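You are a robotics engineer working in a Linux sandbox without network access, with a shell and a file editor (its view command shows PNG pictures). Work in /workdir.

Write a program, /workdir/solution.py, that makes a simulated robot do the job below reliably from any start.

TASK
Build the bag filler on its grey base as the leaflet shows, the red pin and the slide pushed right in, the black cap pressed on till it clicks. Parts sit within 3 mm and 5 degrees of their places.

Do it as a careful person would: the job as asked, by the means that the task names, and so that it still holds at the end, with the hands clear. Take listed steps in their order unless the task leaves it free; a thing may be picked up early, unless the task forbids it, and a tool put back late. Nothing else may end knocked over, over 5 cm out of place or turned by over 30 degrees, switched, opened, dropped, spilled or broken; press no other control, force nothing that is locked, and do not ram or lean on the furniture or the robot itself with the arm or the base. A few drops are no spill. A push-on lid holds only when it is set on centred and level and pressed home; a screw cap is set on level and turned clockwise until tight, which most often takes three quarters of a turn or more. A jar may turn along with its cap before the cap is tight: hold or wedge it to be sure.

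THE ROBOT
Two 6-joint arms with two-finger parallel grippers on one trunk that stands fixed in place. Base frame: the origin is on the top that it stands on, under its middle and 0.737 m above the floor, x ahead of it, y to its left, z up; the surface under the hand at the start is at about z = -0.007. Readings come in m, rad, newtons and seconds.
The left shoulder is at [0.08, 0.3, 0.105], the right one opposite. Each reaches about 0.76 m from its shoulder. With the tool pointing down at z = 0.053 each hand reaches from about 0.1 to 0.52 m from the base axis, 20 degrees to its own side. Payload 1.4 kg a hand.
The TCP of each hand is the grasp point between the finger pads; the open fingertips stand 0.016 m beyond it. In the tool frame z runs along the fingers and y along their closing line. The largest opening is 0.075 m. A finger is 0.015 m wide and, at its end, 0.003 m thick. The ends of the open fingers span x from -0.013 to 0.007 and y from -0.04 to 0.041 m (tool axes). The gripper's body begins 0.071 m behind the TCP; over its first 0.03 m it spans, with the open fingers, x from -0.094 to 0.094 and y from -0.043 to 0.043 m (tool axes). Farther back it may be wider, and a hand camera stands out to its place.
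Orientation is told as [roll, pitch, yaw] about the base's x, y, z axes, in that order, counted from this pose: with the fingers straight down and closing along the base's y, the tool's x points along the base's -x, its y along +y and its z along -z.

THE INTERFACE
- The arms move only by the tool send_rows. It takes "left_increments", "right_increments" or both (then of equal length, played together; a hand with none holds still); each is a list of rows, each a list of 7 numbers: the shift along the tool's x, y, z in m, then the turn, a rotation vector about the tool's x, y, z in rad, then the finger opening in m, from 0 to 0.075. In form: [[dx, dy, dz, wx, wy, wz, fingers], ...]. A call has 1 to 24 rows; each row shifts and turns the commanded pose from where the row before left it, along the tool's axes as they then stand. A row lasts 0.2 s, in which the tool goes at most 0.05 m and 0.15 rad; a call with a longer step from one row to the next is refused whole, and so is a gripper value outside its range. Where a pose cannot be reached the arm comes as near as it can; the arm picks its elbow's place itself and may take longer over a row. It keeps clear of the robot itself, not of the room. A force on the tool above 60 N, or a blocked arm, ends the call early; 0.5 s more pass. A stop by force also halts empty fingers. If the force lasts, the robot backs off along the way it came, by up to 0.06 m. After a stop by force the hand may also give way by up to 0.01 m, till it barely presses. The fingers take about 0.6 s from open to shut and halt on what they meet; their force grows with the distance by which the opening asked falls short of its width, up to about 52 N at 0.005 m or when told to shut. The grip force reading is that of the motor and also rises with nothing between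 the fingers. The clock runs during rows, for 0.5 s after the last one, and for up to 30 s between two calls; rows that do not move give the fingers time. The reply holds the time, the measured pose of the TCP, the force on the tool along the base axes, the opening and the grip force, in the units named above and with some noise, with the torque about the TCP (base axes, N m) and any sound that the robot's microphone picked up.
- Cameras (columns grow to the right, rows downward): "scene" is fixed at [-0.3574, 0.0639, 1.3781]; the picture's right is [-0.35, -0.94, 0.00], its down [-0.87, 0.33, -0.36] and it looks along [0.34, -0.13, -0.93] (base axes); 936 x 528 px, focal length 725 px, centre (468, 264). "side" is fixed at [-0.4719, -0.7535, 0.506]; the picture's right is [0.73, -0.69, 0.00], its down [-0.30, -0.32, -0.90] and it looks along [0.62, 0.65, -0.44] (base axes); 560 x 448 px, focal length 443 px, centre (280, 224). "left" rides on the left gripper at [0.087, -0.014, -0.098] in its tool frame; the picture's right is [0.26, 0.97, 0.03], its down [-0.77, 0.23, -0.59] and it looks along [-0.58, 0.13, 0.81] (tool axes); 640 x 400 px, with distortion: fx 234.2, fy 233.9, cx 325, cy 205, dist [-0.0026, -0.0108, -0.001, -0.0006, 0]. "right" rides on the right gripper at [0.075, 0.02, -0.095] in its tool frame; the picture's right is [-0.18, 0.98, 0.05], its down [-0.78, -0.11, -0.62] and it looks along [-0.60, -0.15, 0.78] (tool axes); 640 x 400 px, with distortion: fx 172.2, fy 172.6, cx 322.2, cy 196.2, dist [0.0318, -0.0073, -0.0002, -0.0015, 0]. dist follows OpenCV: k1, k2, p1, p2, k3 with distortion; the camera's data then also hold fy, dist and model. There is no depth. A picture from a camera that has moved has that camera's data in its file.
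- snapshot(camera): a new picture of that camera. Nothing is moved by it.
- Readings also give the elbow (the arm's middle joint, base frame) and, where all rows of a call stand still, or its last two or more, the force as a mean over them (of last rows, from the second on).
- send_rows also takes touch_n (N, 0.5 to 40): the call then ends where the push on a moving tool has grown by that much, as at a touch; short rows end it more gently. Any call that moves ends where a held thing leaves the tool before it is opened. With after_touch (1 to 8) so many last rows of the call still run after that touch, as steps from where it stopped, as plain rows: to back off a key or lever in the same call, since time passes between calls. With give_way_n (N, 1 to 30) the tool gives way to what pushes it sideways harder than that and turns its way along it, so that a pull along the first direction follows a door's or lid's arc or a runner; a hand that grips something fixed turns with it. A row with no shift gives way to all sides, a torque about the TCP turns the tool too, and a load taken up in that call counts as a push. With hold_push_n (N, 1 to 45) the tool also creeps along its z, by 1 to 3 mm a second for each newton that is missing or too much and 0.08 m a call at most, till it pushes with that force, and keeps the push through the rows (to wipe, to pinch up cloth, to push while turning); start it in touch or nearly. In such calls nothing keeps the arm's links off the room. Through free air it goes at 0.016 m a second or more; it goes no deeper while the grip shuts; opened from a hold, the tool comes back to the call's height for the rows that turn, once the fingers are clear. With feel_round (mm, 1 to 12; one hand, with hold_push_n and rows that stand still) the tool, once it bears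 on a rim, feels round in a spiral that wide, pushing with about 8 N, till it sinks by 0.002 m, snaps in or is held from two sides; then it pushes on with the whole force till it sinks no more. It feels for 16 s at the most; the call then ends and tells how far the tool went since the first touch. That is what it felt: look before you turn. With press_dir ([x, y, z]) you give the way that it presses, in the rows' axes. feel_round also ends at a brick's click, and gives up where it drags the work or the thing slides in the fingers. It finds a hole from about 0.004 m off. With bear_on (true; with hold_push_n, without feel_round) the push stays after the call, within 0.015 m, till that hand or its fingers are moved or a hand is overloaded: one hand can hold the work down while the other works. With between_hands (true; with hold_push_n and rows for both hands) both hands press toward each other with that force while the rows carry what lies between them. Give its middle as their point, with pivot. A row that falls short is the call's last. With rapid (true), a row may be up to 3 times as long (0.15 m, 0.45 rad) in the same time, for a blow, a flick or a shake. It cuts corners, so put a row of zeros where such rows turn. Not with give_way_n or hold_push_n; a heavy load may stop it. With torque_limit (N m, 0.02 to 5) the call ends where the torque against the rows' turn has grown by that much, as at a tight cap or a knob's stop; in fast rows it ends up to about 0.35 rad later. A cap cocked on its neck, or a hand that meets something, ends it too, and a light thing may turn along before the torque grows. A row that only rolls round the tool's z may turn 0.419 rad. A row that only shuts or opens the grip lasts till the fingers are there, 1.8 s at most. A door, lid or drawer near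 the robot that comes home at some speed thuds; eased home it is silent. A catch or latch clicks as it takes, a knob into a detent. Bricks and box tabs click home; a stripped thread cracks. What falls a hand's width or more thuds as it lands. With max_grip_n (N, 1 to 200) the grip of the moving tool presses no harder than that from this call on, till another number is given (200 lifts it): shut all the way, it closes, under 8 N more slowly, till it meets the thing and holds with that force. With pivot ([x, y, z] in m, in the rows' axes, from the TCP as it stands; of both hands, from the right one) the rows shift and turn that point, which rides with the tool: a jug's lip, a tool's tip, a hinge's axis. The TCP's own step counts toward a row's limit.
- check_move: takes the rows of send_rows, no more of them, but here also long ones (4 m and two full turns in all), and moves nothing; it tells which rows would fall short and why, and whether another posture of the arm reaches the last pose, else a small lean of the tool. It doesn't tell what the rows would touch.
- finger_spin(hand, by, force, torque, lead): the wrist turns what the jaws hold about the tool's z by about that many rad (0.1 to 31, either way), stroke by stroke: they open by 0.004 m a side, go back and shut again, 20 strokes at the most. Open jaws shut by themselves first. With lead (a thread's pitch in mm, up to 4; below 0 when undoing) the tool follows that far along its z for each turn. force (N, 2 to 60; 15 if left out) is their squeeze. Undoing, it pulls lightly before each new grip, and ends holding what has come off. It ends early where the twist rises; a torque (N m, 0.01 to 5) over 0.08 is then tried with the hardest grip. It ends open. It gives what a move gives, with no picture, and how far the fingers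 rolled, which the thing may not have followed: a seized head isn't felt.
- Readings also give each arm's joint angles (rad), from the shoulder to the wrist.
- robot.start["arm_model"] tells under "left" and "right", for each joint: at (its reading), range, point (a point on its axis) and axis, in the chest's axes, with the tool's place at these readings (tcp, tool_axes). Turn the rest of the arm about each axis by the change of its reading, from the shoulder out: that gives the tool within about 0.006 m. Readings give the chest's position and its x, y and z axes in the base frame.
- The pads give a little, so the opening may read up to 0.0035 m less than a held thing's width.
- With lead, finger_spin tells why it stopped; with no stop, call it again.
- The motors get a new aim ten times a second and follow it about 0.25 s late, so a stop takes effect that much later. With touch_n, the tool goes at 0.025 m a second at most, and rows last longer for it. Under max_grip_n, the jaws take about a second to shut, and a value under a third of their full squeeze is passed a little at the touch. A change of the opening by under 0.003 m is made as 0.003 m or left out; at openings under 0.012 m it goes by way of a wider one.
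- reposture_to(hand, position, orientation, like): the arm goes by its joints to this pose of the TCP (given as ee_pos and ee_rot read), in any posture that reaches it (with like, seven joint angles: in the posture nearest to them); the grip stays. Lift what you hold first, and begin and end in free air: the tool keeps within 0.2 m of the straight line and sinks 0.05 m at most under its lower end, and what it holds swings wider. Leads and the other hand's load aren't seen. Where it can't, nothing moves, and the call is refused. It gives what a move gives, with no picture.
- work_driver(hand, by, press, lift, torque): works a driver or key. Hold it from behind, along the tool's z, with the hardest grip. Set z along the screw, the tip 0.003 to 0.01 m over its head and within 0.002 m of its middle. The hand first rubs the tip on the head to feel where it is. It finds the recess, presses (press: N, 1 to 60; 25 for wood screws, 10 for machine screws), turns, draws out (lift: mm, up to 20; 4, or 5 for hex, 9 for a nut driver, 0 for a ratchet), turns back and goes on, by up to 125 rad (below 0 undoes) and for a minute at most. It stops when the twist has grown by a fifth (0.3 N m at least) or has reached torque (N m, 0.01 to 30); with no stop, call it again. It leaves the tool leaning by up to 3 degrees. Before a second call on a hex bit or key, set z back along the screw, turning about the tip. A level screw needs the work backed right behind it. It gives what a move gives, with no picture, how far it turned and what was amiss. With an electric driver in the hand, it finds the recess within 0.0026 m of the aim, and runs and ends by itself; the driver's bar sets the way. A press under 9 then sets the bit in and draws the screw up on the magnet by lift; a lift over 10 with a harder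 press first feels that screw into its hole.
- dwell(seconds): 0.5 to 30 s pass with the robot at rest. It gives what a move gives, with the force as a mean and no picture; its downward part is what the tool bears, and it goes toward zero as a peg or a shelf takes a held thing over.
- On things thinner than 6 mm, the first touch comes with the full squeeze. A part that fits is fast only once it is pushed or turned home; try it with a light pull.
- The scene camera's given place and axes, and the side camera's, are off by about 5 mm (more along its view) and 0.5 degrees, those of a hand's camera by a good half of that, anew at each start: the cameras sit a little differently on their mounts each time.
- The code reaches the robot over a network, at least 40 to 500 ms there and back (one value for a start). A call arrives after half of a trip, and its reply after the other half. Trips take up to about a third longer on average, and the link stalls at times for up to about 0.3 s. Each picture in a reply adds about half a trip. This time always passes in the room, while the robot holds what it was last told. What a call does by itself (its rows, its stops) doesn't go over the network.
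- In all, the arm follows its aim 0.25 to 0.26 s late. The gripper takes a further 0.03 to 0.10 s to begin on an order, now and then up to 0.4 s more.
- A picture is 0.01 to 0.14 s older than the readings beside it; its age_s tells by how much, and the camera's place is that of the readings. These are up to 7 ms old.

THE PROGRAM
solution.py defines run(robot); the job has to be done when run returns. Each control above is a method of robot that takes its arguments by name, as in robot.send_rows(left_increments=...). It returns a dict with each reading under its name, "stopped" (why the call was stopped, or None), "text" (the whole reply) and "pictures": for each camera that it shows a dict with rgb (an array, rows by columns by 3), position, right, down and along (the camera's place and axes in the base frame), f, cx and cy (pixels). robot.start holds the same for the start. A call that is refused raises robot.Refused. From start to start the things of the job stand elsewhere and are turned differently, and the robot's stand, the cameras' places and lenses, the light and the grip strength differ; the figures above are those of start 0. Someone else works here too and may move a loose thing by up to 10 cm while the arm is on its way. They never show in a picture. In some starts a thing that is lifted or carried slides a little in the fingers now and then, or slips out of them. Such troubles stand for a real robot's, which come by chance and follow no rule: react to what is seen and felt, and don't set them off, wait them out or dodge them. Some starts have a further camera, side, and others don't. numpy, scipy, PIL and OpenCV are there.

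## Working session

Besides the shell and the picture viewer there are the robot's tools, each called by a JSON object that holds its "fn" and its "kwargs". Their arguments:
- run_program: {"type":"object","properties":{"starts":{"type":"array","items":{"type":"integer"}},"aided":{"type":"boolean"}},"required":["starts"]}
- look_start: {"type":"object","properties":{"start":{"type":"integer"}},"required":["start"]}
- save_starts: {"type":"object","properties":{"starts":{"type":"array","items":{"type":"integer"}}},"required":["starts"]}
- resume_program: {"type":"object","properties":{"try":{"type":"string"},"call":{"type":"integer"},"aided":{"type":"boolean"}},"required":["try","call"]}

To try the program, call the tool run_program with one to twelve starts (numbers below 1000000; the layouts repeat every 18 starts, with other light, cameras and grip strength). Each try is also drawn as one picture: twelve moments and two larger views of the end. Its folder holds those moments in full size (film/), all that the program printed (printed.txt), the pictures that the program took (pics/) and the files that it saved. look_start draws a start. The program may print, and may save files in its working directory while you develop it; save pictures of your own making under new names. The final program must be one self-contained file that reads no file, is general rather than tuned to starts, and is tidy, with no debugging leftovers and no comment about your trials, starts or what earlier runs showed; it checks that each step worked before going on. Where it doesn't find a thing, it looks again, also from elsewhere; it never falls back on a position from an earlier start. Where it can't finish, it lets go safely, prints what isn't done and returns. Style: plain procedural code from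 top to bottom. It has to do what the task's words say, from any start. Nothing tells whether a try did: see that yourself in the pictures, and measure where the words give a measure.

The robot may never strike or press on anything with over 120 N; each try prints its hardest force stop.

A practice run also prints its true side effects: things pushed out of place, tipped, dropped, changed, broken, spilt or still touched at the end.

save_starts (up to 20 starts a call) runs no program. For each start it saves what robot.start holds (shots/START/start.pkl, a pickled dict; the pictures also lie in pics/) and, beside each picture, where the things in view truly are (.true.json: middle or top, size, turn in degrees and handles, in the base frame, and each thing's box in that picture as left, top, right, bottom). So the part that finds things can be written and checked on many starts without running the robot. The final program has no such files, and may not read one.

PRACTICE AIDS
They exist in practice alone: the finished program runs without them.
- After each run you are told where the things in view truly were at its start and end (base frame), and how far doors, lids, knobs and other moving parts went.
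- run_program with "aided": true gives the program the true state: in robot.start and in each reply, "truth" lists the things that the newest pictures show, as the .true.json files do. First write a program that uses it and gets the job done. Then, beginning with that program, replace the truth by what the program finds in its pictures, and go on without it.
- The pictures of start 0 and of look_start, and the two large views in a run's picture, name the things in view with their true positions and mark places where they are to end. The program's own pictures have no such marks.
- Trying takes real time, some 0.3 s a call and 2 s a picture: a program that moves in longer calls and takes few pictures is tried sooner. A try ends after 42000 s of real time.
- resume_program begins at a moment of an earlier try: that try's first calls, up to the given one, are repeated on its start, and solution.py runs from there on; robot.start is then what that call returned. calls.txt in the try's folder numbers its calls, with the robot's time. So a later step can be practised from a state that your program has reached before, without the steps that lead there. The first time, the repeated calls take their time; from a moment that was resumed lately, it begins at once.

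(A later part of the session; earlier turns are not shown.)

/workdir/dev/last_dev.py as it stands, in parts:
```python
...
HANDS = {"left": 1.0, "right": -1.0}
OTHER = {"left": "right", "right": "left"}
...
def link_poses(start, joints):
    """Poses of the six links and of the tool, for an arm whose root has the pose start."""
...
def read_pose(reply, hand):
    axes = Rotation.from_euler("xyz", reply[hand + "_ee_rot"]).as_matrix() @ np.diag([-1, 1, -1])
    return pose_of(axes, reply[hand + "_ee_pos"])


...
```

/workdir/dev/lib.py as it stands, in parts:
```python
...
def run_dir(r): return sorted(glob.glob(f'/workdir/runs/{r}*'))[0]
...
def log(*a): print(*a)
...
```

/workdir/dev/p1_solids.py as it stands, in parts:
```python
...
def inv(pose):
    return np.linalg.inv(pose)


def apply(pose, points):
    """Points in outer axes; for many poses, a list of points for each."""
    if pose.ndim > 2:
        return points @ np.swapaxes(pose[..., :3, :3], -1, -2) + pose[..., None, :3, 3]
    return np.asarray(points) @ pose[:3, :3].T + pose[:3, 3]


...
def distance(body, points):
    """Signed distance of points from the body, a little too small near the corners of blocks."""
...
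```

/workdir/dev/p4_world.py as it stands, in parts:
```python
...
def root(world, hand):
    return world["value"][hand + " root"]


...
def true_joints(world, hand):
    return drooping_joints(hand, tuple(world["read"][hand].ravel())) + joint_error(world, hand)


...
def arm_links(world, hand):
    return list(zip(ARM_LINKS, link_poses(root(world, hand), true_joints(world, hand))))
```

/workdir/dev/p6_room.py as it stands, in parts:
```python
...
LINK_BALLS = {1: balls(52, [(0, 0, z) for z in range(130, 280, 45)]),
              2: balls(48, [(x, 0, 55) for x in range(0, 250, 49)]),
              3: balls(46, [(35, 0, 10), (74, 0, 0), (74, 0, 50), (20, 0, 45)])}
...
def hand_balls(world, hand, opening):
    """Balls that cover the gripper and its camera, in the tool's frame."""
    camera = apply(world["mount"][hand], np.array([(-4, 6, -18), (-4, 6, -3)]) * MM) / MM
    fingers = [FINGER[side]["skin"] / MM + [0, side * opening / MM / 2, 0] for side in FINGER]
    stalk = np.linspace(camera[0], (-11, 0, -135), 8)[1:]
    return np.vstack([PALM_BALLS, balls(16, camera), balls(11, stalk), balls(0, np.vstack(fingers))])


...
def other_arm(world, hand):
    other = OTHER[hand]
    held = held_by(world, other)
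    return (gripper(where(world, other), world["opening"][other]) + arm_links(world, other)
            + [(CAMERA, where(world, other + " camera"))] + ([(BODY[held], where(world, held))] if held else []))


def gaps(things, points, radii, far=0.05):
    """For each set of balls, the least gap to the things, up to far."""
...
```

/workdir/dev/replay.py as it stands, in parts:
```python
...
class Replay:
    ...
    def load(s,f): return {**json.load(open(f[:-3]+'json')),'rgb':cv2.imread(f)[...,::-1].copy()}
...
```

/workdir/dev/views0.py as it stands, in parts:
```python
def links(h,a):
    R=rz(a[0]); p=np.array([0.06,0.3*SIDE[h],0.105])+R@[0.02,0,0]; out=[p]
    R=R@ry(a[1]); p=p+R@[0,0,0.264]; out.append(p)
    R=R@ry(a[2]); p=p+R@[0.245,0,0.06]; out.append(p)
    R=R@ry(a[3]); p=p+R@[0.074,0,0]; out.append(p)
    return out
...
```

```bash
cd /workdir/dev; sed -n 70,110p lib.py; cat > t.py <<'E'
exec(open('/workdir/dev/lib.py').read())
np.set_printoptions(linewidth=220, formatter={'float': lambda x: f'{x:.0f}'})
import re
for r in ['029_start15','039_start209','039_start213','044_start231','044_start243','046_start305','025_start1','021_start1']:
    L=pickle.load(open(run_dir(r)+'/log.pkl','rb'))
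    w=pickle.load(open(sorted(glob.glob(run_dir(r)+'/cp_*'))[0],'rb'))
    for i,name,kw,rep in L:
        if name=='send_rows' and 'other arm' in rep['text']:
            h=[k for k in kw if 'incre' in k][0].split('_')[0]
            w['read']={x:read_pose(rep,x) for x in HANDS}; w['opening']={x:rep[x+'_opening'] for x in HANDS}
            j=true_joints(w,h); links=link_poses(root(w,h),j); sets={**LINK_BALLS,-1:hand_balls(w,h,w['opening'][h])}
            O=other_arm(w,h); nm=['f','f','palm','l0','l1','l2','l3','cam']
            G={(k,nm[n]):gaps([o],apply(links[k],s[:,:3]),s[:,3],0.2)*1e3 for k,s in sets.items() for n,o in enumerate(O[:8])}
            print(r,i,h,len(kw[h+'_increments']),re.findall(r'row \d+',rep['text'])[0],[(k,int(v)) for k,v in sorted(G.items(),key=lambda kv:kv[1])[:4]])
E
export OMP_NUM_THREADS=1 OPENBLAS_NUM_THREADS=1; python3 t.py
```

```text
        for d in ([0,1] if dots==2 else [dots]): ims.append(draw(w,v,names,px,c,s,f"{it[0]} {f['match']:.2f}",d))
    cv2.imwrite('/workdir/v/a.png',tile(ims,cols))
def load_survey(s):
    st,V,T=pickle.load(open(glob.glob(f'/workdir/runs/*_start{s}/survey.pkl')[-1],'rb'))
    for v in V: v['rgb']=cv2.imdecode(v['rgb'],1).astype('f4'); v['tone']=np.sqrt(cv2.GaussianBlur(v['rgb'],(0,0),0.6)+8)*8
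    r=Stub.__new__(Stub); r.start=st; return r,V,{**truth(s),**T}
def joint_log(r):
    """per send_rows call: n, hand, commanded joints per row, measured joints before and after, reply"""
    L=pickle.load(open(run_dir(r)+'/log.pkl','rb')); out=[]; aim={}; last={}
    s=int(run_dir(r).split('start')[-1]); 
    if os.path.exists(run_dir(r)+'/start.pkl'): st=pickle.load(open(run_dir(r)+'/start.pkl','rb'))
    else: st={h:read_pose(Stub(s).start,h) for h in HANDS}
    aim=dict(st); last=dict(st)
    for n,name,kw,rep in L:
        if name!='send_rows': continue
        h='left' if 'left_increments' in kw else 'right'; P=[aim[h]]
        for row in kw[h+'_increments']: P.append(P[-1]@nudged(np.eye(4),np.array(row[:6])))
        now=read_pose(rep,h); out.append((n,h,joints_for(h,np.array(P)),joints_for(h,last[h]),joints_for(h,now),rep)); last[h]=now
        aim[h]=now if rep['stopped'] or 'out of reach' in rep['text'] else P[-1]
    return out
def joint_read(rep,h):
    q=np.array(rep[h+'_joint angles']); s=HANDS[h]; return np.array([-s*q[0],q[1],q[3]-np.pi/2,q[4],s*(q[5]-np.pi/2),-s*q[6]])
def load_cp(r,label):
    w=pickle.load(open(glob.glob(f'{run_dir(r)}/cp_*{label}.pkl')[0],'rb')); s=int(run_dir(r).split('start')[-1])
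    w['fallen']=w.get('fallen') if isinstance(w.get('fallen'),dict) else {}; w['robot']=Stub(s if s in STARTS else [k for k in STARTS if k%18==s%18][0]); return w
def reads_at(r,n):
    L=pickle.load(open(run_dir(r)+'/log.pkl','rb')); rep=[l[3] for l in L if l[0]<=n and l[1]=='send_rows'][-1]; return {h:read_pose(rep,h) for h in HANDS},rep
def log(*a): print(*a)
def truth_at(r,c,n):
    out=None
    for k,name,kw,rep in pickle.load(open(run_dir(r)+'/log.pkl','rb')):
        if k<=c and rep.get('truth'):
            for t in (rep['truth']['things'] if isinstance(rep['truth'],dict) else rep['truth']):
                if t['name']==TRUE[n]: out=(t['centre'],t['tilt'],t['yaw'])
    return out
029_start15 263 right 10 row 2 [((-1, 'l1'), -11), ((-1, 'l0'), -9), ((3, 'l1'), 21), ((3, 'l0'), 26)]
039_start209 125 right 10 row 3 [((-1, 'l1'), 0), ((-1, 'l0'), 5), ((3, 'l0'), 37), ((3, 'l1'), 43)]
039_start213 155 right 10 row 3 [((-1, 'l1'), -13), ((-1, 'l0'), -10), ((3, 'l1'), 17), ((3, 'l0'), 22)]
044_start231 137 right 10 row 3 [((-1, 'l1'), -14), ((-1, 'l0'), -11), ((3, 'l1'), 20), ((3, 'l0'), 21)]
044_start231 152 right 10 row 3 [((-1, 'l1'), -15), ((-1, 'l0'), -11), ((3, 'l1'), 19), ((3, 'l0'), 22)]
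044_start243 412 right 8 row 8 [((-1, 'l1'), 31), ((-1, 'l2'), 37), ((3, 'l1'), 61), ((3, 'l2'), 67)]
044_start243 413 right 1 row 1 [((-1, 'l1'), 30), ((-1, 'l2'), 36), ((3, 'l1'), 61), ((3, 'l2'), 67)]
044_start243 414 right 1 row 1 [((-1, 'l1'), 30), ((-1, 'l2'), 36), ((3, 'l1'), 61), ((3, 'l2'), 67)]
044_start243 446 right 13 row 13 [((-1, 'l1'), 28), ((-1, 'l2'), 34), ((3, 'l1'), 56), ((3, 'l2'), 62)]
044_start243 447 right 1 row 1 [((-1, 'l1'), 27), ((-1, 'l2'), 33), ((3, 'l1'), 54), ((3, 'l2'), 60)]
044_start243 448 right 1 row 1 [((-1, 'l1'), 26), ((-1, 'l2'), 32), ((3, 'l1'), 54), ((3, 'l2'), 60)]
044_start243 483 right 13 row 13 [((-1, 'l1'), 27), ((-1, 'l2'), 33), ((3, 'l1'), 55), ((3, 'l2'), 61)]
044_start243 484 right 1 row 1 [((-1, 'l1'), 26), ((-1, 'l2'), 32), ((3, 'l1'), 54), ((3, 'l2'), 60)]
044_start243 485 right 1 row 1 [((-1, 'l1'), 26), ((-1, 'l2'), 32), ((3, 'l1'), 54), ((3, 'l2'), 60)]
046_start305 172 left 12 row 1 [((3, 'f'), 15), ((3, 'palm'), 19), ((2, 'f'), 45), ((2, 'palm'), 49)]
046_start305 174 left 6 row 1 [((3, 'f'), 15), ((3, 'palm'), 19), ((2, 'f'), 45), ((2, 'palm'), 49)]
046_start305 177 left 11 row 1 [((3, 'f'), 14), ((3, 'palm'), 18), ((2, 'f'), 44), ((2, 'palm'), 48)]
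025_start1 571 left 11 row 4 [((-1, 'l1'), 21), ((-1, 'l2'), 27), ((3, 'l1'), 52), ((3, 'l2'), 58)]Traceback (most recent call last):
  File "/workdir/dev/t.py", line 5, in <module>
    L=pickle.load(open(run_dir(r)+'/log.pkl','rb'))
                  ~~~~^^^^^^^^^^^^^^^^^^^^^^^^^^^^
FileNotFoundError: [Errno 2] No such file or directory: '/workdir/runs/021_start1/log.pkl'
```

```bash
cd /workdir/dev; cat > t.py <<'E'
exec(open('/workdir/dev/lib.py').read())
np.set_printoptions(linewidth=220, formatter={'float': lambda x: f'{x:.0f}'})
import re
for r in ['029_start15','039_start209','044_start231','044_start243','025_start1','023_start0']:
    if not os.path.exists(run_dir(r)+'/log.pkl'): continue
    L=pickle.load(open(run_dir(r)+'/log.pkl','rb'))
    w=pickle.load(open(sorted(glob.glob(run_dir(r)+'/cp_*'))[0],'rb')); last=-9
    for i,name,kw,rep in L:
        if name=='send_rows' and 'other arm' in rep['text']:
            if i-last<3: continue
            last=i
            h=[k for k in kw if 'incre' in k][0].split('_')[0]
            w['read']={x:read_pose(rep,x) for x in HANDS}; w['opening']={x:rep[x+'_opening'] for x in HANDS}
            j=true_joints(w,h); links=link_poses(root(w,h),j); s=hand_balls(w,h,w['opening'][h])
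            b,p=arm_links(w,OTHER[h])[1]; P=apply(inv(p)@links[-1],s[:,:3]); d=distance(b,P)-s[:,3]; k=d.argmin()
            print(r,i,h,int(d[k]*1e3),'in l1',P[k]*1e3,'ball',s[k]*1e3,'tcp',apply(inv(p)@links[-1],np.zeros(3))*1e3,'other joints',np.degrees(true_joints(w,OTHER[h])),np.degrees(j))
E
python3 t.py; awk -F'[][]' '$2>=405 && $2<=420' ../runs/044_start243/log.txt | cut -c1-130
```

```text
029_start15 263 right -11 in l1 [27 -35 3] ball [-45 59 -62 0] tcp [73 -15 -79] other joints [16 -9 -49 64 2 -1] [74 57 -38 24 24 -22]
039_start209 125 right 0 in l1 [59 -66 -14] ball [-80 -27 -71 20] tcp [115 -20 -97] other joints [-0 -8 -49 63 1 -0] [75 41 3 -2 20 -99]
044_start231 137 right -14 in l1 [23 -31 -1] ball [-45 59 -62 0] tcp [69 -14 -84] other joints [18 -9 -48 63 -1 -0] [74 59 -40 25 24 -20]
044_start231 152 right -15 in l1 [22 -35 -7] ball [-37 59 -62 0] tcp [71 -14 -84] other joints [18 -9 -48 63 -1 -0] [74 59 -40 25 23 -20]
044_start243 412 right 31 in l1 [-23 -101 276] ball [-80 27 -71 20] tcp [-15 -123 168] other joints [69 -8 -49 64 1 -0] [76 30 -41 46 11 -8]
044_start243 446 right 28 in l1 [1 -99 278] ball [-80 27 -71 20] tcp [10 -121 171] other joints [68 -8 -49 64 1 -0] [76 39 -56 51 9 -7]
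044_start243 483 right 27 in l1 [3 -97 271] ball [-80 27 -71 20] tcp [9 -121 164] other joints [69 -8 -49 64 1 -0] [76 41 -60 54 9 -8]
025_start1 571 left 21 in l1 [52 71 289] ball [-91 -61 -58 0] tcp [43 141 186] other joints [33 29 -2 46 -39 -65] [-76 5 -11 63 -8 -73]
023_start0 195 right 93 in l1 [131 -99 -32] ball [7 54 -62 0] tcp [157 -129 -105] other joints [-0 -35 12 79 0 1] [72 36 -25 50 -26 40]
023_start0 198 right 93 in l1 [131 -99 -32] ball [7 54 -62 0] tcp [157 -128 -105] other joints [-0 -35 12 79 0 1] [72 36 -25 50 -26 40]
023_start0 204 right 74 in l1 [81 -141 -12] ball [72 16 -102 16] tcp [155 -112 -110] other joints [-0 -35 12 79 0 1] [72 37 -25 47 -25 48]
023_start0 207 right 76 in l1 [82 -142 -13] ball [72 16 -102 16] tcp [155 -112 -110] other joints [-0 -35 12 79 0 1] [71 37 -25 47 -25 48]
023_start0 213 right 46 in l1 [65 -112 23] ball [81 19 -113 16] tcp [144 -113 -93] other joints [-0 -35 11 79 0 1] [73 34 -21 49 -28 71]
023_start0 216 right 46 in l1 [65 -112 23] ball [81 19 -113 16] tcp [144 -113 -93] other joints [-0 -35 11 79 0 1] [73 34 -21 49 -28 71]
023_start0 222 right 75 in l1 [81 -142 -5] ball [72 16 -102 16] tcp [155 -113 -102] other joints [-0 -35 11 79 0 1] [72 36 -24 47 -25 49]
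023_start0 225 right 75 in l1 [81 -142 -5] ball [72 16 -102 16] tcp [155 -113 -102] other joints [-0 -35 11 79 0 1] [72 36 -24 47 -25 49]
023_start0 231 right 78 in l1 [79 -144 -13] ball [72 16 -102 16] tcp [151 -113 -111] other joints [-0 -35 11 79 0 1] [71 37 -25 47 -24 47]
023_start0 234 right 78 in l1 [79 -144 -13] ball [72 16 -102 16] tcp [151 -113 -111] other joints [-0 -35 11 79 0 1] [71 37 -25 47 -24 47]
023_start0 240 right 76 in l1 [79 -142 -10] ball [72 16 -102 16] tcp [154 -114 -106] other joints [-0 -35 11 79 0 1] [72 36 -23 46 -25 49]
023_start0 243 right 76 in l1 [78 -142 -10] ball [72 16 -102 16] tcp [153 -114 -106] other joints [-0 -35 11 79 0 1] [72 36 -23 46 -26 49]
023_start0 255 right 68 in l1 [126 -95 -82] ball [-8 27 -71 20] tcp [139 -100 -157] other joints [-0 -35 11 79 0 1] [74 40 -16 30 -33 40]
023_start0 262 right 74 in l1 [84 -140 -3] ball [72 16 -102 16] tcp [158 -113 -101] other joints [-0 -35 11 79 0 1] [71 35 -24 47 -24 50]
023_start0 265 right 74 in l1 [84 -141 -3] ball [72 16 -102 16] tcp [158 -113 -101] other joints [-0 -35 11 79 0 1] [71 35 -24 47 -24 50]
023_start0 271 right 78 in l1 [85 -144 -6] ball [72 16 -102 16] tcp [156 -116 -104] other joints [-0 -35 11 79 0 1] [71 37 -26 49 -24 49]
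023_start0 274 right 78 in l1 [84 -144 -5] ball [72 16 -102 16] tcp [156 -115 -104] other joints [-0 -35 11 79 0 1] [71 37 -26 49 -24 49]
[406]  see r406 slide 77 77 moved [-0.0 -0.0 0.0 0.0 0.0 -0.0] err [1.4 0.9 -0.9] yaw -0.2 tilt 0.4/0
[411]  see r411 slide 75 75 62 32 moved [0.4 -1.3 1.2 0.1 0.2 -0.4] err [2.1 -0.9 0.7] yaw -0.6 tilt 0.7/1
[412]     send_rows {} right hand out of reach, approached as far as the arm can: row 8 (row 8: the arm would meet the other arm; 
[413]     send_rows {} right hand out of reach, approached as far as the arm can: row 1 (row 1: the arm would meet the other arm; 
[414]     send_rows {} right hand out of reach, approached as far as the arm can: row 1 (row 1: the arm would meet the other arm; 
[416]  see r416 base++++++ 73 74 75 moved [-0.2 -0.1 0.1 0.0 -0.0 0.1] err [2.0 -0.5 -0.4] yaw -0.4 tilt 0.3/0
[416]  viewpoints inf [inf]
[416]  see r416 slide 73 73 53 41 moved [0.1 0.1 -0.0 -0.1 -0.1 0.1] err [2.1 -0.8 0.2] yaw -0.5 tilt 2.3/2
[416]  unsteady [-4.8 -1.4 54.5 0.6 1.4 -0.3]
[417]  see r417 base++++++ 74 74 74 moved [0.2 -0.2 0.1 0.0 -0.0 0.0] err [2.2 -0.7 -0.3] yaw -0.4 tilt 0.3/0
[417]  viewpoints inf [inf]
[417]  see r417 slide 73 73 52 41 moved [0.0 0.2 -0.1 0.1 -0.0 0.1] err [2.4 -0.7 1.1] yaw -0.5 tilt 2.3/2
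[417]  unsteady [-5.3 -1.3 55.3 0.6 1.4 -0.3]
[418]  see r418 base++++++ 73 73 73 moved [0.1 -0.1 0.0 0.0 -0.0 0.0] err [2.3 -0.8 -0.3] yaw -0.4 tilt 0.3/0
[418]  viewpoints inf [inf]
[418]  see r418 slide 73 73 72 41 moved [-0.0 0.6 -0.1 0.1 0.0 0.2] err [2.5 -0.2 1.1] yaw -0.3 tilt 2.4/2
[418]  unsteady [-5.9 -1.3 55.3 0.6 1.5 -0.1]
[419]  see r419 base++++++ 75 74 74 moved [0.0 -0.1 0.0 0.0 -0.0 0.0] err [2.3 -0.9 -0.3] yaw -0.3 tilt 0.3/0
[419]  viewpoints inf [inf]
[419]  see r419 slide 73 73 73 42 moved [-0.0 0.2 -0.1 0.0 0.0 0.1] err [2.5 -0.1 1.0] yaw -0.2 tilt 2.4/2
[419]  unsteady [-6.2 -1.3 55.2 0.5 1.5 -0.0]
[420]  see r420 base++++++ 75 75 75 moved [0.0 -0.0 0.0 0.0 -0.0 0.0] err [2.3 -0.9 -0.3] yaw -0.3 tilt 0.3/0
[420]  viewpoints inf [inf]
[420]  see r420 slide 73 73 73 41 moved [0.0 0.0 -0.0 0.0 0.0 -0.0] err [2.6 -0.0 1.0] yaw -0.2 tilt 2.4/2
[420]  unsteady [-6.2 -1.3 55.2 0.5 1.5 -0.0]
[420] set down
```

```bash
cd /workdir/dev; cat > t.py <<'E'
import glob,re
tot=0
for f in sorted(glob.glob('/workdir/runs/0[34]*/log.txt')):
    if int(f.split('/')[-2][:3])<34: continue
    L=open(f).read().split('\n')
    for i,l in enumerate(L):
        if '  press ' in l:
            tot+=1
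            prev=[x for x in L[max(0,i-4):i] if ' see ' in x][-2:]
            if any('NOT SEEN' in x for x in prev): print(f.split('/')[-2],[x[:60] for x in prev])
print(tot)
tot=0
for f in sorted(glob.glob('/workdir/runs/0[34]*/log.txt')):
    if int(f.split('/')[-2][:3])<34: continue
    L=open(f).read().split('\n')
    for i,l in enumerate(L):
        if '] pressed' in l:
            tot+=1
            prev=[x for x in L[max(0,i-2):i] if ' see ' in x]
            if not prev or any('NOT SEEN' in x for x in prev): print('side',f.split('/')[-2],[x[:60] for x in prev])
print(tot)
E
python3 t.py
```

```text
036_start48 ['[478]  see r478 base++++++++++ 70 63 70 moved [0.1 -0.1 -0.0', '[478]  see r478 pin 34 NOT SEEN [0.0 0.0 0.0 0.0 0.0 0.0] er']
036_start54 ['[282]  see r282 base++ 71 72 72 moved [-0.5 0.1 0.0 0.0 0.0 ', '[282]  see r282 pin 39 NOT SEEN [0.0 0.0 0.0 0.0 0.0 0.0] er']
039_start215 ['[190]  see l190 base++ 72 74 66 moved [-0.1 0.2 0.0 0.0 0.0 ', '[190]  see l190 pin 39 NOT SEEN [0.0 0.0 0.0 0.0 0.0 0.0] er']
039_start215 ['[202]  see l202 base++ 76 76 76 moved [0.4 -0.0 0.0 0.0 0.0 ', '[202]  see l202 pin 35 NOT SEEN [0.0 0.0 0.0 0.0 0.0 0.0] er']
039_start215 ['[214]  see l214 base++ 75 75 75 moved [-0.1 -0.0 -0.0 -0.0 0', '[214]  see l214 pin 32 NOT SEEN [0.0 0.0 0.0 0.0 0.0 0.0] er']
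039_start215 ['[227]  see l227 base++ 76 73 73 moved [-0.3 0.1 0.0 -0.0 0.0', '[227]  see l227 pin 44 NOT SEEN [0.0 0.0 0.0 0.0 0.0 0.0] er']
039_start215 ['[256]  see l256 base++ 71 73 75 moved [0.6 0.2 0.0 0.0 -0.0 ', '[256]  see l256 pin 35 NOT SEEN [0.0 0.0 0.0 0.0 0.0 0.0] er']
039_start215 ['[268]  see l268 base++ 73 72 73 moved [-0.4 -0.0 -0.0 0.0 0.', '[268]  see l268 pin 32 NOT SEEN [0.0 0.0 0.0 0.0 0.0 0.0] er']
039_start215 ['[281]  see l281 base++ 72 69 72 moved [0.3 -0.1 0.0 0.0 -0.0', '[281]  see l281 pin 36 NOT SEEN [0.0 0.0 0.0 0.0 0.0 0.0] er']
039_start215 ['[294]  see l294 base++ 73 72 72 moved [0.2 -0.0 -0.0 0.0 0.0', '[294]  see l294 pin 0 NOT SEEN [0.0 0.0 0.0 0.0 0.0 0.0] err']
039_start215 ['[323]  see l323 base++ 72 69 72 moved [-0.7 0.1 0.0 -0.0 0.0', '[323]  see l323 pin 0 NOT SEEN [0.0 0.0 0.0 0.0 0.0 0.0] err']
039_start215 ['[687]  see l687 base++++++++++ 76 76 77 moved [-0.4 1.0 0.0 ', '[687]  see l687 pin 31 NOT SEEN [0.0 0.0 0.0 0.0 0.0 0.0] er']
039_start215 ['[700]  see l700 base++++++++++ 76 76 76 moved [-0.5 0.4 0.0 ', '[700]  see l700 pin 30 NOT SEEN [0.0 0.0 0.0 0.0 0.0 0.0] er']
039_start215 ['[713]  see l713 base++++++++++ 77 77 77 moved [0.2 0.0 0.0 0', '[713]  see l713 pin 29 NOT SEEN [0.0 0.0 0.0 0.0 0.0 0.0] er']
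039_start215 ['[726]  see l726 base++++++++++ 77 77 78 moved [-0.2 0.1 0.0 ', '[726]  see l726 pin 25 NOT SEEN [0.0 0.0 0.0 0.0 0.0 0.0] er']
039_start216 ['[205]  see r205 base++ 65 65 65 moved [-0.3 0.1 0.1 0.0 -0.0', '[205]  see r205 pin 48 NOT SEEN [0.0 0.0 0.0 0.0 0.0 0.0] er']
039_start216 ['[525]  see r525 base++++++++++ 68 68 68 moved [0.0 0.0 -0.0 ', '[525]  see r525 pin 30 NOT SEEN [0.0 0.0 0.0 0.0 0.0 0.0] er']
044_start231 ['[252]  see l252 base++ 77 77 77 moved [0.9 -0.3 -0.1 -0.0 -0', '[252]  see l252 pin 46 NOT SEEN [0.0 0.0 0.0 0.0 0.0 0.0] er']
046_start311 ['[247]  see r247 base++ 61 61 61 moved [-0.3 0.4 0.0 -0.0 -0.', '[247]  see r247 pin 36 NOT SEEN [0.0 0.0 0.0 0.0 0.0 0.0] er']
046_start311 ['[260]  see r260 base++ 66 66 64 moved [-0.0 -0.7 0.1 -0.0 0.', '[260]  see r260 pin 32 NOT SEEN [0.0 0.0 0.0 0.0 0.0 0.0] er']
170
side 039_start215 ['[210]  see r210 base++ 70 69 65 moved [0.8 -1.4 0.1 0.0 0.0 ', '[210]  see r210 pin 43 38 43 NOT SEEN [0.0 0.0 0.0 0.0 0.0 0']
side 039_start215 ['[696]  see l696 base++++++++++ 75 75 75 moved [0.5 -0.4 0.0 ', '[696]  see l696 pin 35 37 46 NOT SEEN [0.0 0.0 0.0 0.0 0.0 0']
side 039_start215 ['[722]  see l722 base++++++++++ 76 76 76 moved [0.4 -0.1 -0.0', '[722]  see l722 pin 29 27 37 NOT SEEN [0.0 0.0 0.0 0.0 0.0 0']
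side 039_start215 ['[735]  see l735 base++++++++++ 77 78 77 moved [-0.0 -0.7 0.0', '[735]  see l735 pin 32 34 31 NOT SEEN [0.0 0.0 0.0 0.0 0.0 0']
side 046_start305 ['[195]  see l195 base++ 23 27 28 NOT SEEN [0.0 0.0 0.0 0.0 0.']
side 046_start305 ['[204]  see r204 base++ 22 20 26 NOT SEEN [0.0 0.0 0.0 0.0 0.']
side 046_start305 ['[217]  see r217 base++ 20 24 24 NOT SEEN [0.0 0.0 0.0 0.0 0.']
side 046_start305 ['[232]  see r232 base++ 17 18 36 NOT SEEN [0.0 0.0 0.0 0.0 0.']
187
```

```bash
cd /workdir/dev; cat ed.py; grep -n "park(" p*.py m6.py | cut -c1-170; grep -n "PARKED" *.py | cut -c1-120; cat p10_find.py | sed -n 150,265p
```

```text
def sub(f,*pairs):
    s=open(f).read()
    for a,b in zip(pairs[::2],pairs[1::2]):
        assert s.count(a)==1,(f,a,s.count(a)); s=s.replace(a,b)
    open(f,'w').write(s)
def cut(f,a,b,new):
    """replace from a up to (not including) b; b=None -> end"""
    s=open(f).read(); assert s.count(a)==1,(f,a,s.count(a)); i=s.index(a); j=len(s) if b is None else s.index(b,i+1)
    open(f,'w').write(s[:i]+new+s[j:])
p10b_survey.py:94:        park(world, OTHER[hand])
p11_steps.py:104:    park(world, OTHER[hand])
p11_steps.py:317:    if not (park(world, OTHER[hand]) and approach(world, hand, touching(where(world, name), 0.02), 0.0)):
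p12_main.py:28:        if np.isfinite(plan["cost"]) and park(world, OTHER[hand]) and pick(world, moved, plan):
p12_main.py:94:        if not park(world, hand):
p7_move.py:157:def park(world, hand):
p8_look.py:90:            park(world, hand)
last_dev.py:897:PARKED = np.array([0.0, -0.15, -0.85, 1.1, 0.0, 0.0])
last_dev.py:1054:    now, options = true_joints(world, hand), PARKED + np.outer(np.arange(-4, 5) * 0.3, np.eye(6)[0])
m7.py:5:        w = restored(robot); travel(w,'right',PARKED); travel(w,'left',PARKED); d=np.random.default_rng(1)
m7.py:7:            if ql is not None: travel(w,'right',PARKED+[-.3,0,0,0,0,0]); log(travel(w,'left',np.array(ql),.04))
p7_move.py:3:PARKED = np.array([0.0, -0.15, -0.85, 1.1, 0.0, 0.0])
p7_move.py:159:    now, options = true_joints(world, hand), PARKED + np.outer(np.arange(-4, 5) * 0.3, np.eye(6)[0])
    for weight, view in rated:
        to_camera = inv(view["eye"]).astype(np.float32)
        blur = min(8.0, 0.55 * step * view["f"][0] / np.linalg.norm(apply(to_camera, spot)))
        directions = blurred(view["directions"], blur) * np.hypot(1, blur / 1.6)
        ray = unit(spot - view["eye"][:3, 3])
        things = [(other, pose) for other, pose in view["things"] if other["radius"] + 1.5 * body["radius"]
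                  > np.linalg.norm(np.cross(ray, apply(pose, other["middle"]) - spot))] * int(body["radius"] > 0.09)
        for i, pose in enumerate(poses):
            edges = visible_edges(view, view["eye"], body, pose, [(body, pose)] + things, 120)
            if len(edges[0]) > 11:
                moved = apply(to_camera @ pose, edges[0]) + (moves @ to_camera[:3, :3].T)[:, None]
                normals = edge_pixels(view, view["eye"], pose, *edges)[1]
                scores[i] += weight * edge_agreement(directions, project(view, moved), normals)
    elsewhere, found = np.linalg.norm(moves - moves[scores.max(0).argmax()], axis=1) > 5 * step, []
    for share, count in ((scores, 3), (scores * elsewhere, 1)):
        best = share.max(1) / sum(weight for weight, _ in rated)
        tops = np.flatnonzero((best >= np.roll(best, 1)) & (best >= np.roll(best, -1)) & (best > 0.8 * best.max()))
        found += [(best[i], shift(moves[share[i].argmax()]) @ poses[i]) for i in tops[np.argsort(-best[tops])][:count]]
    return found


def evidence(name, rated, pose):
    """How well the edges in the views agree with the thing's, and how well its colour does; 1 leaves little doubt."""
    body, (patch, radius, _) = BODY[name], PATCHES[name]
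    inside = apply(pose, body["inside"][np.linalg.norm(body["inside"] / MM - patch, axis=1) < 1.2 * radius][:60])
    moves = np.stack(np.meshgrid(*[np.arange(-3, 4)] * 2), -1).reshape(-1, 1, 2)
    ratings = np.zeros((len(rated), 2))
    for i, (_, view) in enumerate(rated):
        edges = visible_edges(view, view["eye"], body, pose, [(body, pose)] + past(view, name)["things"])
        if len(edges[0]) > 11:
            pixels, normals, _ = edge_pixels(view, view["eye"], pose, *edges)
            agreement = edge_agreement(view["directions"], pixels + moves, normals) - 1.6 / np.sqrt(len(normals))
            pixels, weights = clarity(past(view, name), inside)
            colours = likeness(view, name, pixels[None] + moves[agreement.argmax()])[0]
            ratings[i] = agreement.max(), colours @ weights / (weights.sum() + 1e-6)
    edges, colour = np.average(ratings, 0, [weight for weight, _ in rated])
    colour = (colour + ratings[:, 1].max()) / 2
    return edges / (0.85 + 0.45 / len(rated)) / SURE.get(name, 0.5), min(1.0, colour + 0.4)


def try_pose(world, name, rated, pose, slack):
    """Fits the thing to the views from this pose. Gives how well it agrees with them, and the world with that fit.

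    The base's own edges and grey may pass for a shiny part, and any long edge for the column without its collar."""
    trial, body = at_readings(world, rated[0][1]["read"]), BODY[name]
    tilt = 12 if name in world["fallen"] else {"head": 7, "pin": 3, "column": 1}.get(name, 0.3) + 4 * (abs(pose[2, 2]) < 0.99)
    believe(trial, name, "table", inv(where(world, "table")) @ pose, spread(300, 300, 0.5 * tilt, 0, 0, 0))
    doubt(trial, name, spread(0, 0, 0, tilt, tilt, 3), apply(trial["value"][name], body["middle"]))
    relative = influence(trial, name) - influence(trial, rated[0][1]["camera"])
    learn(trial, moving(relative, apply(pose, body["middle"]))[:2], np.zeros(2), [slack] * 2)
    if not recognise(trial, [view for _, view in rated], [name]):
        return 0.0, world
    quality = np.prod(evidence(name, rated, where(trial, name)))
    if name in SHINY and top_under(trial, where(trial, name)[None, :3, 3])[0] == TOPS["base"]:
        quality *= 0.5
    if name == "column":
        quality *= np.clip(0.4 + collar_contrast([view for _, view in rated], where(trial, name)), 0.3, 1.3)
    return quality, at_readings(trial, world["read"])


def top_under(world, points):
    """The height over the table of the board or the base under each point; 0 where there is neither."""
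    heights = np.zeros(len(points))
    for name, height in TOPS.items():
        if known(world, name):
            heights[distance(BODY[name], apply(inv(where(world, name)), points) * [1, 1, 0] + 4 * MM * UP) < 0] = height
    return heights


def loose_parts(world):
    return [name for name in PARTS if world["parent"][name] == "table" and known(world, name)]


def vacant(world, name, pose, slack):
    """Whether the thing could lie in this pose: neither sunk in another one nor within the bore of a loose part."""
    others, middle = placed(world, ["board"]) * (name != "board") + STAND, apply(pose, BODY[name]["middle"])
    bores = [where(world, other)[:3, 3] for other in loose_parts(world) if other in ("spout", "slide", "cover", "hopper")]
    return (gaps(others, apply(pose, BODY[name]["inside"][:600]), 0.0) > -slack
            and all(np.linalg.norm((bore - middle)[:2]) > 0.015 for bore in bores))


def find(world, name, views, enough=0.4, rounds=5):
    """Searches the views for a thing whose place is not known. Gives how well it agrees with them; 0 if not found."""
    body, views = BODY[name], usable(world, views)
    patch, step = np.array(PATCHES[name][0]) * MM, np.clip(body["radius"] / 14, 2.5 * MM, 0.01)
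    searches, best = [], (enough, None)
    if name == "pin" and known(world, "board"):
        pose = where(world, "board") @ CRADLED
        rated = best_views(views, pose[:3, 3], body["radius"])
        if rated and evidence(name, rated, pose)[1] > 0.8:
            believe(world, name, "board", CRADLED, spread(2, 3, 1, 2, 1, 4))
            attach(world, name, "table")
            return 0.9
    for unusual, rest in enumerate(rest_poses(name) if views else []):
        tiles = likely_tiles(world, name, views, apply(rest, patch)[2], 16 * step)
        tumbled = name in world["fallen"] and name not in ALIKE_UPSIDE_DOWN
        later, trust = (0, 1.0) if not unusual else (0.5, 0.92) if tumbled else (3.5, 0.75)
        searches += [(i + later, trust, rest, tiles[8 * i:8 * i + 8]) for i in range(2 if unusual else rounds)]
    for order, trust, rest, tiles in sorted(searches, key=lambda search: search[0]):
        if order >= rounds or best[0] > (1 - 0.04 * order if trust > 0.9 else 0.6):
            continue
        guesses = []
        for spot in tiles:
            rated = best_views(views, spot, body["radius"])
            for score, pose in rough_poses(world, name, rated, rest, spot, step) if rated else []:
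                if vacant(world, name, pose, step + 2 * MM):
                    guesses.append((trust * score / SURE.get(name, 0.5) * evidence(name, rated, pose)[1], pose))
        for score, pose in sorted(guesses, key=lambda guess: -guess[0])[:7]:
            rated = best_views(views, apply(pose, patch), body["radius"])
            if rated and score > 0.2 + 0.6 * best[0]:
                quality, fitted = try_pose(world, name, rated, pose, 0.5 * step + 2 * MM)
                best = max(best, (trust * quality * nearness(world, name, pose[:3, 3]), fitted), key=lambda result: result[0])
    world.update(best[1] or {})
    return best[0] if best[1] else 0.0
```

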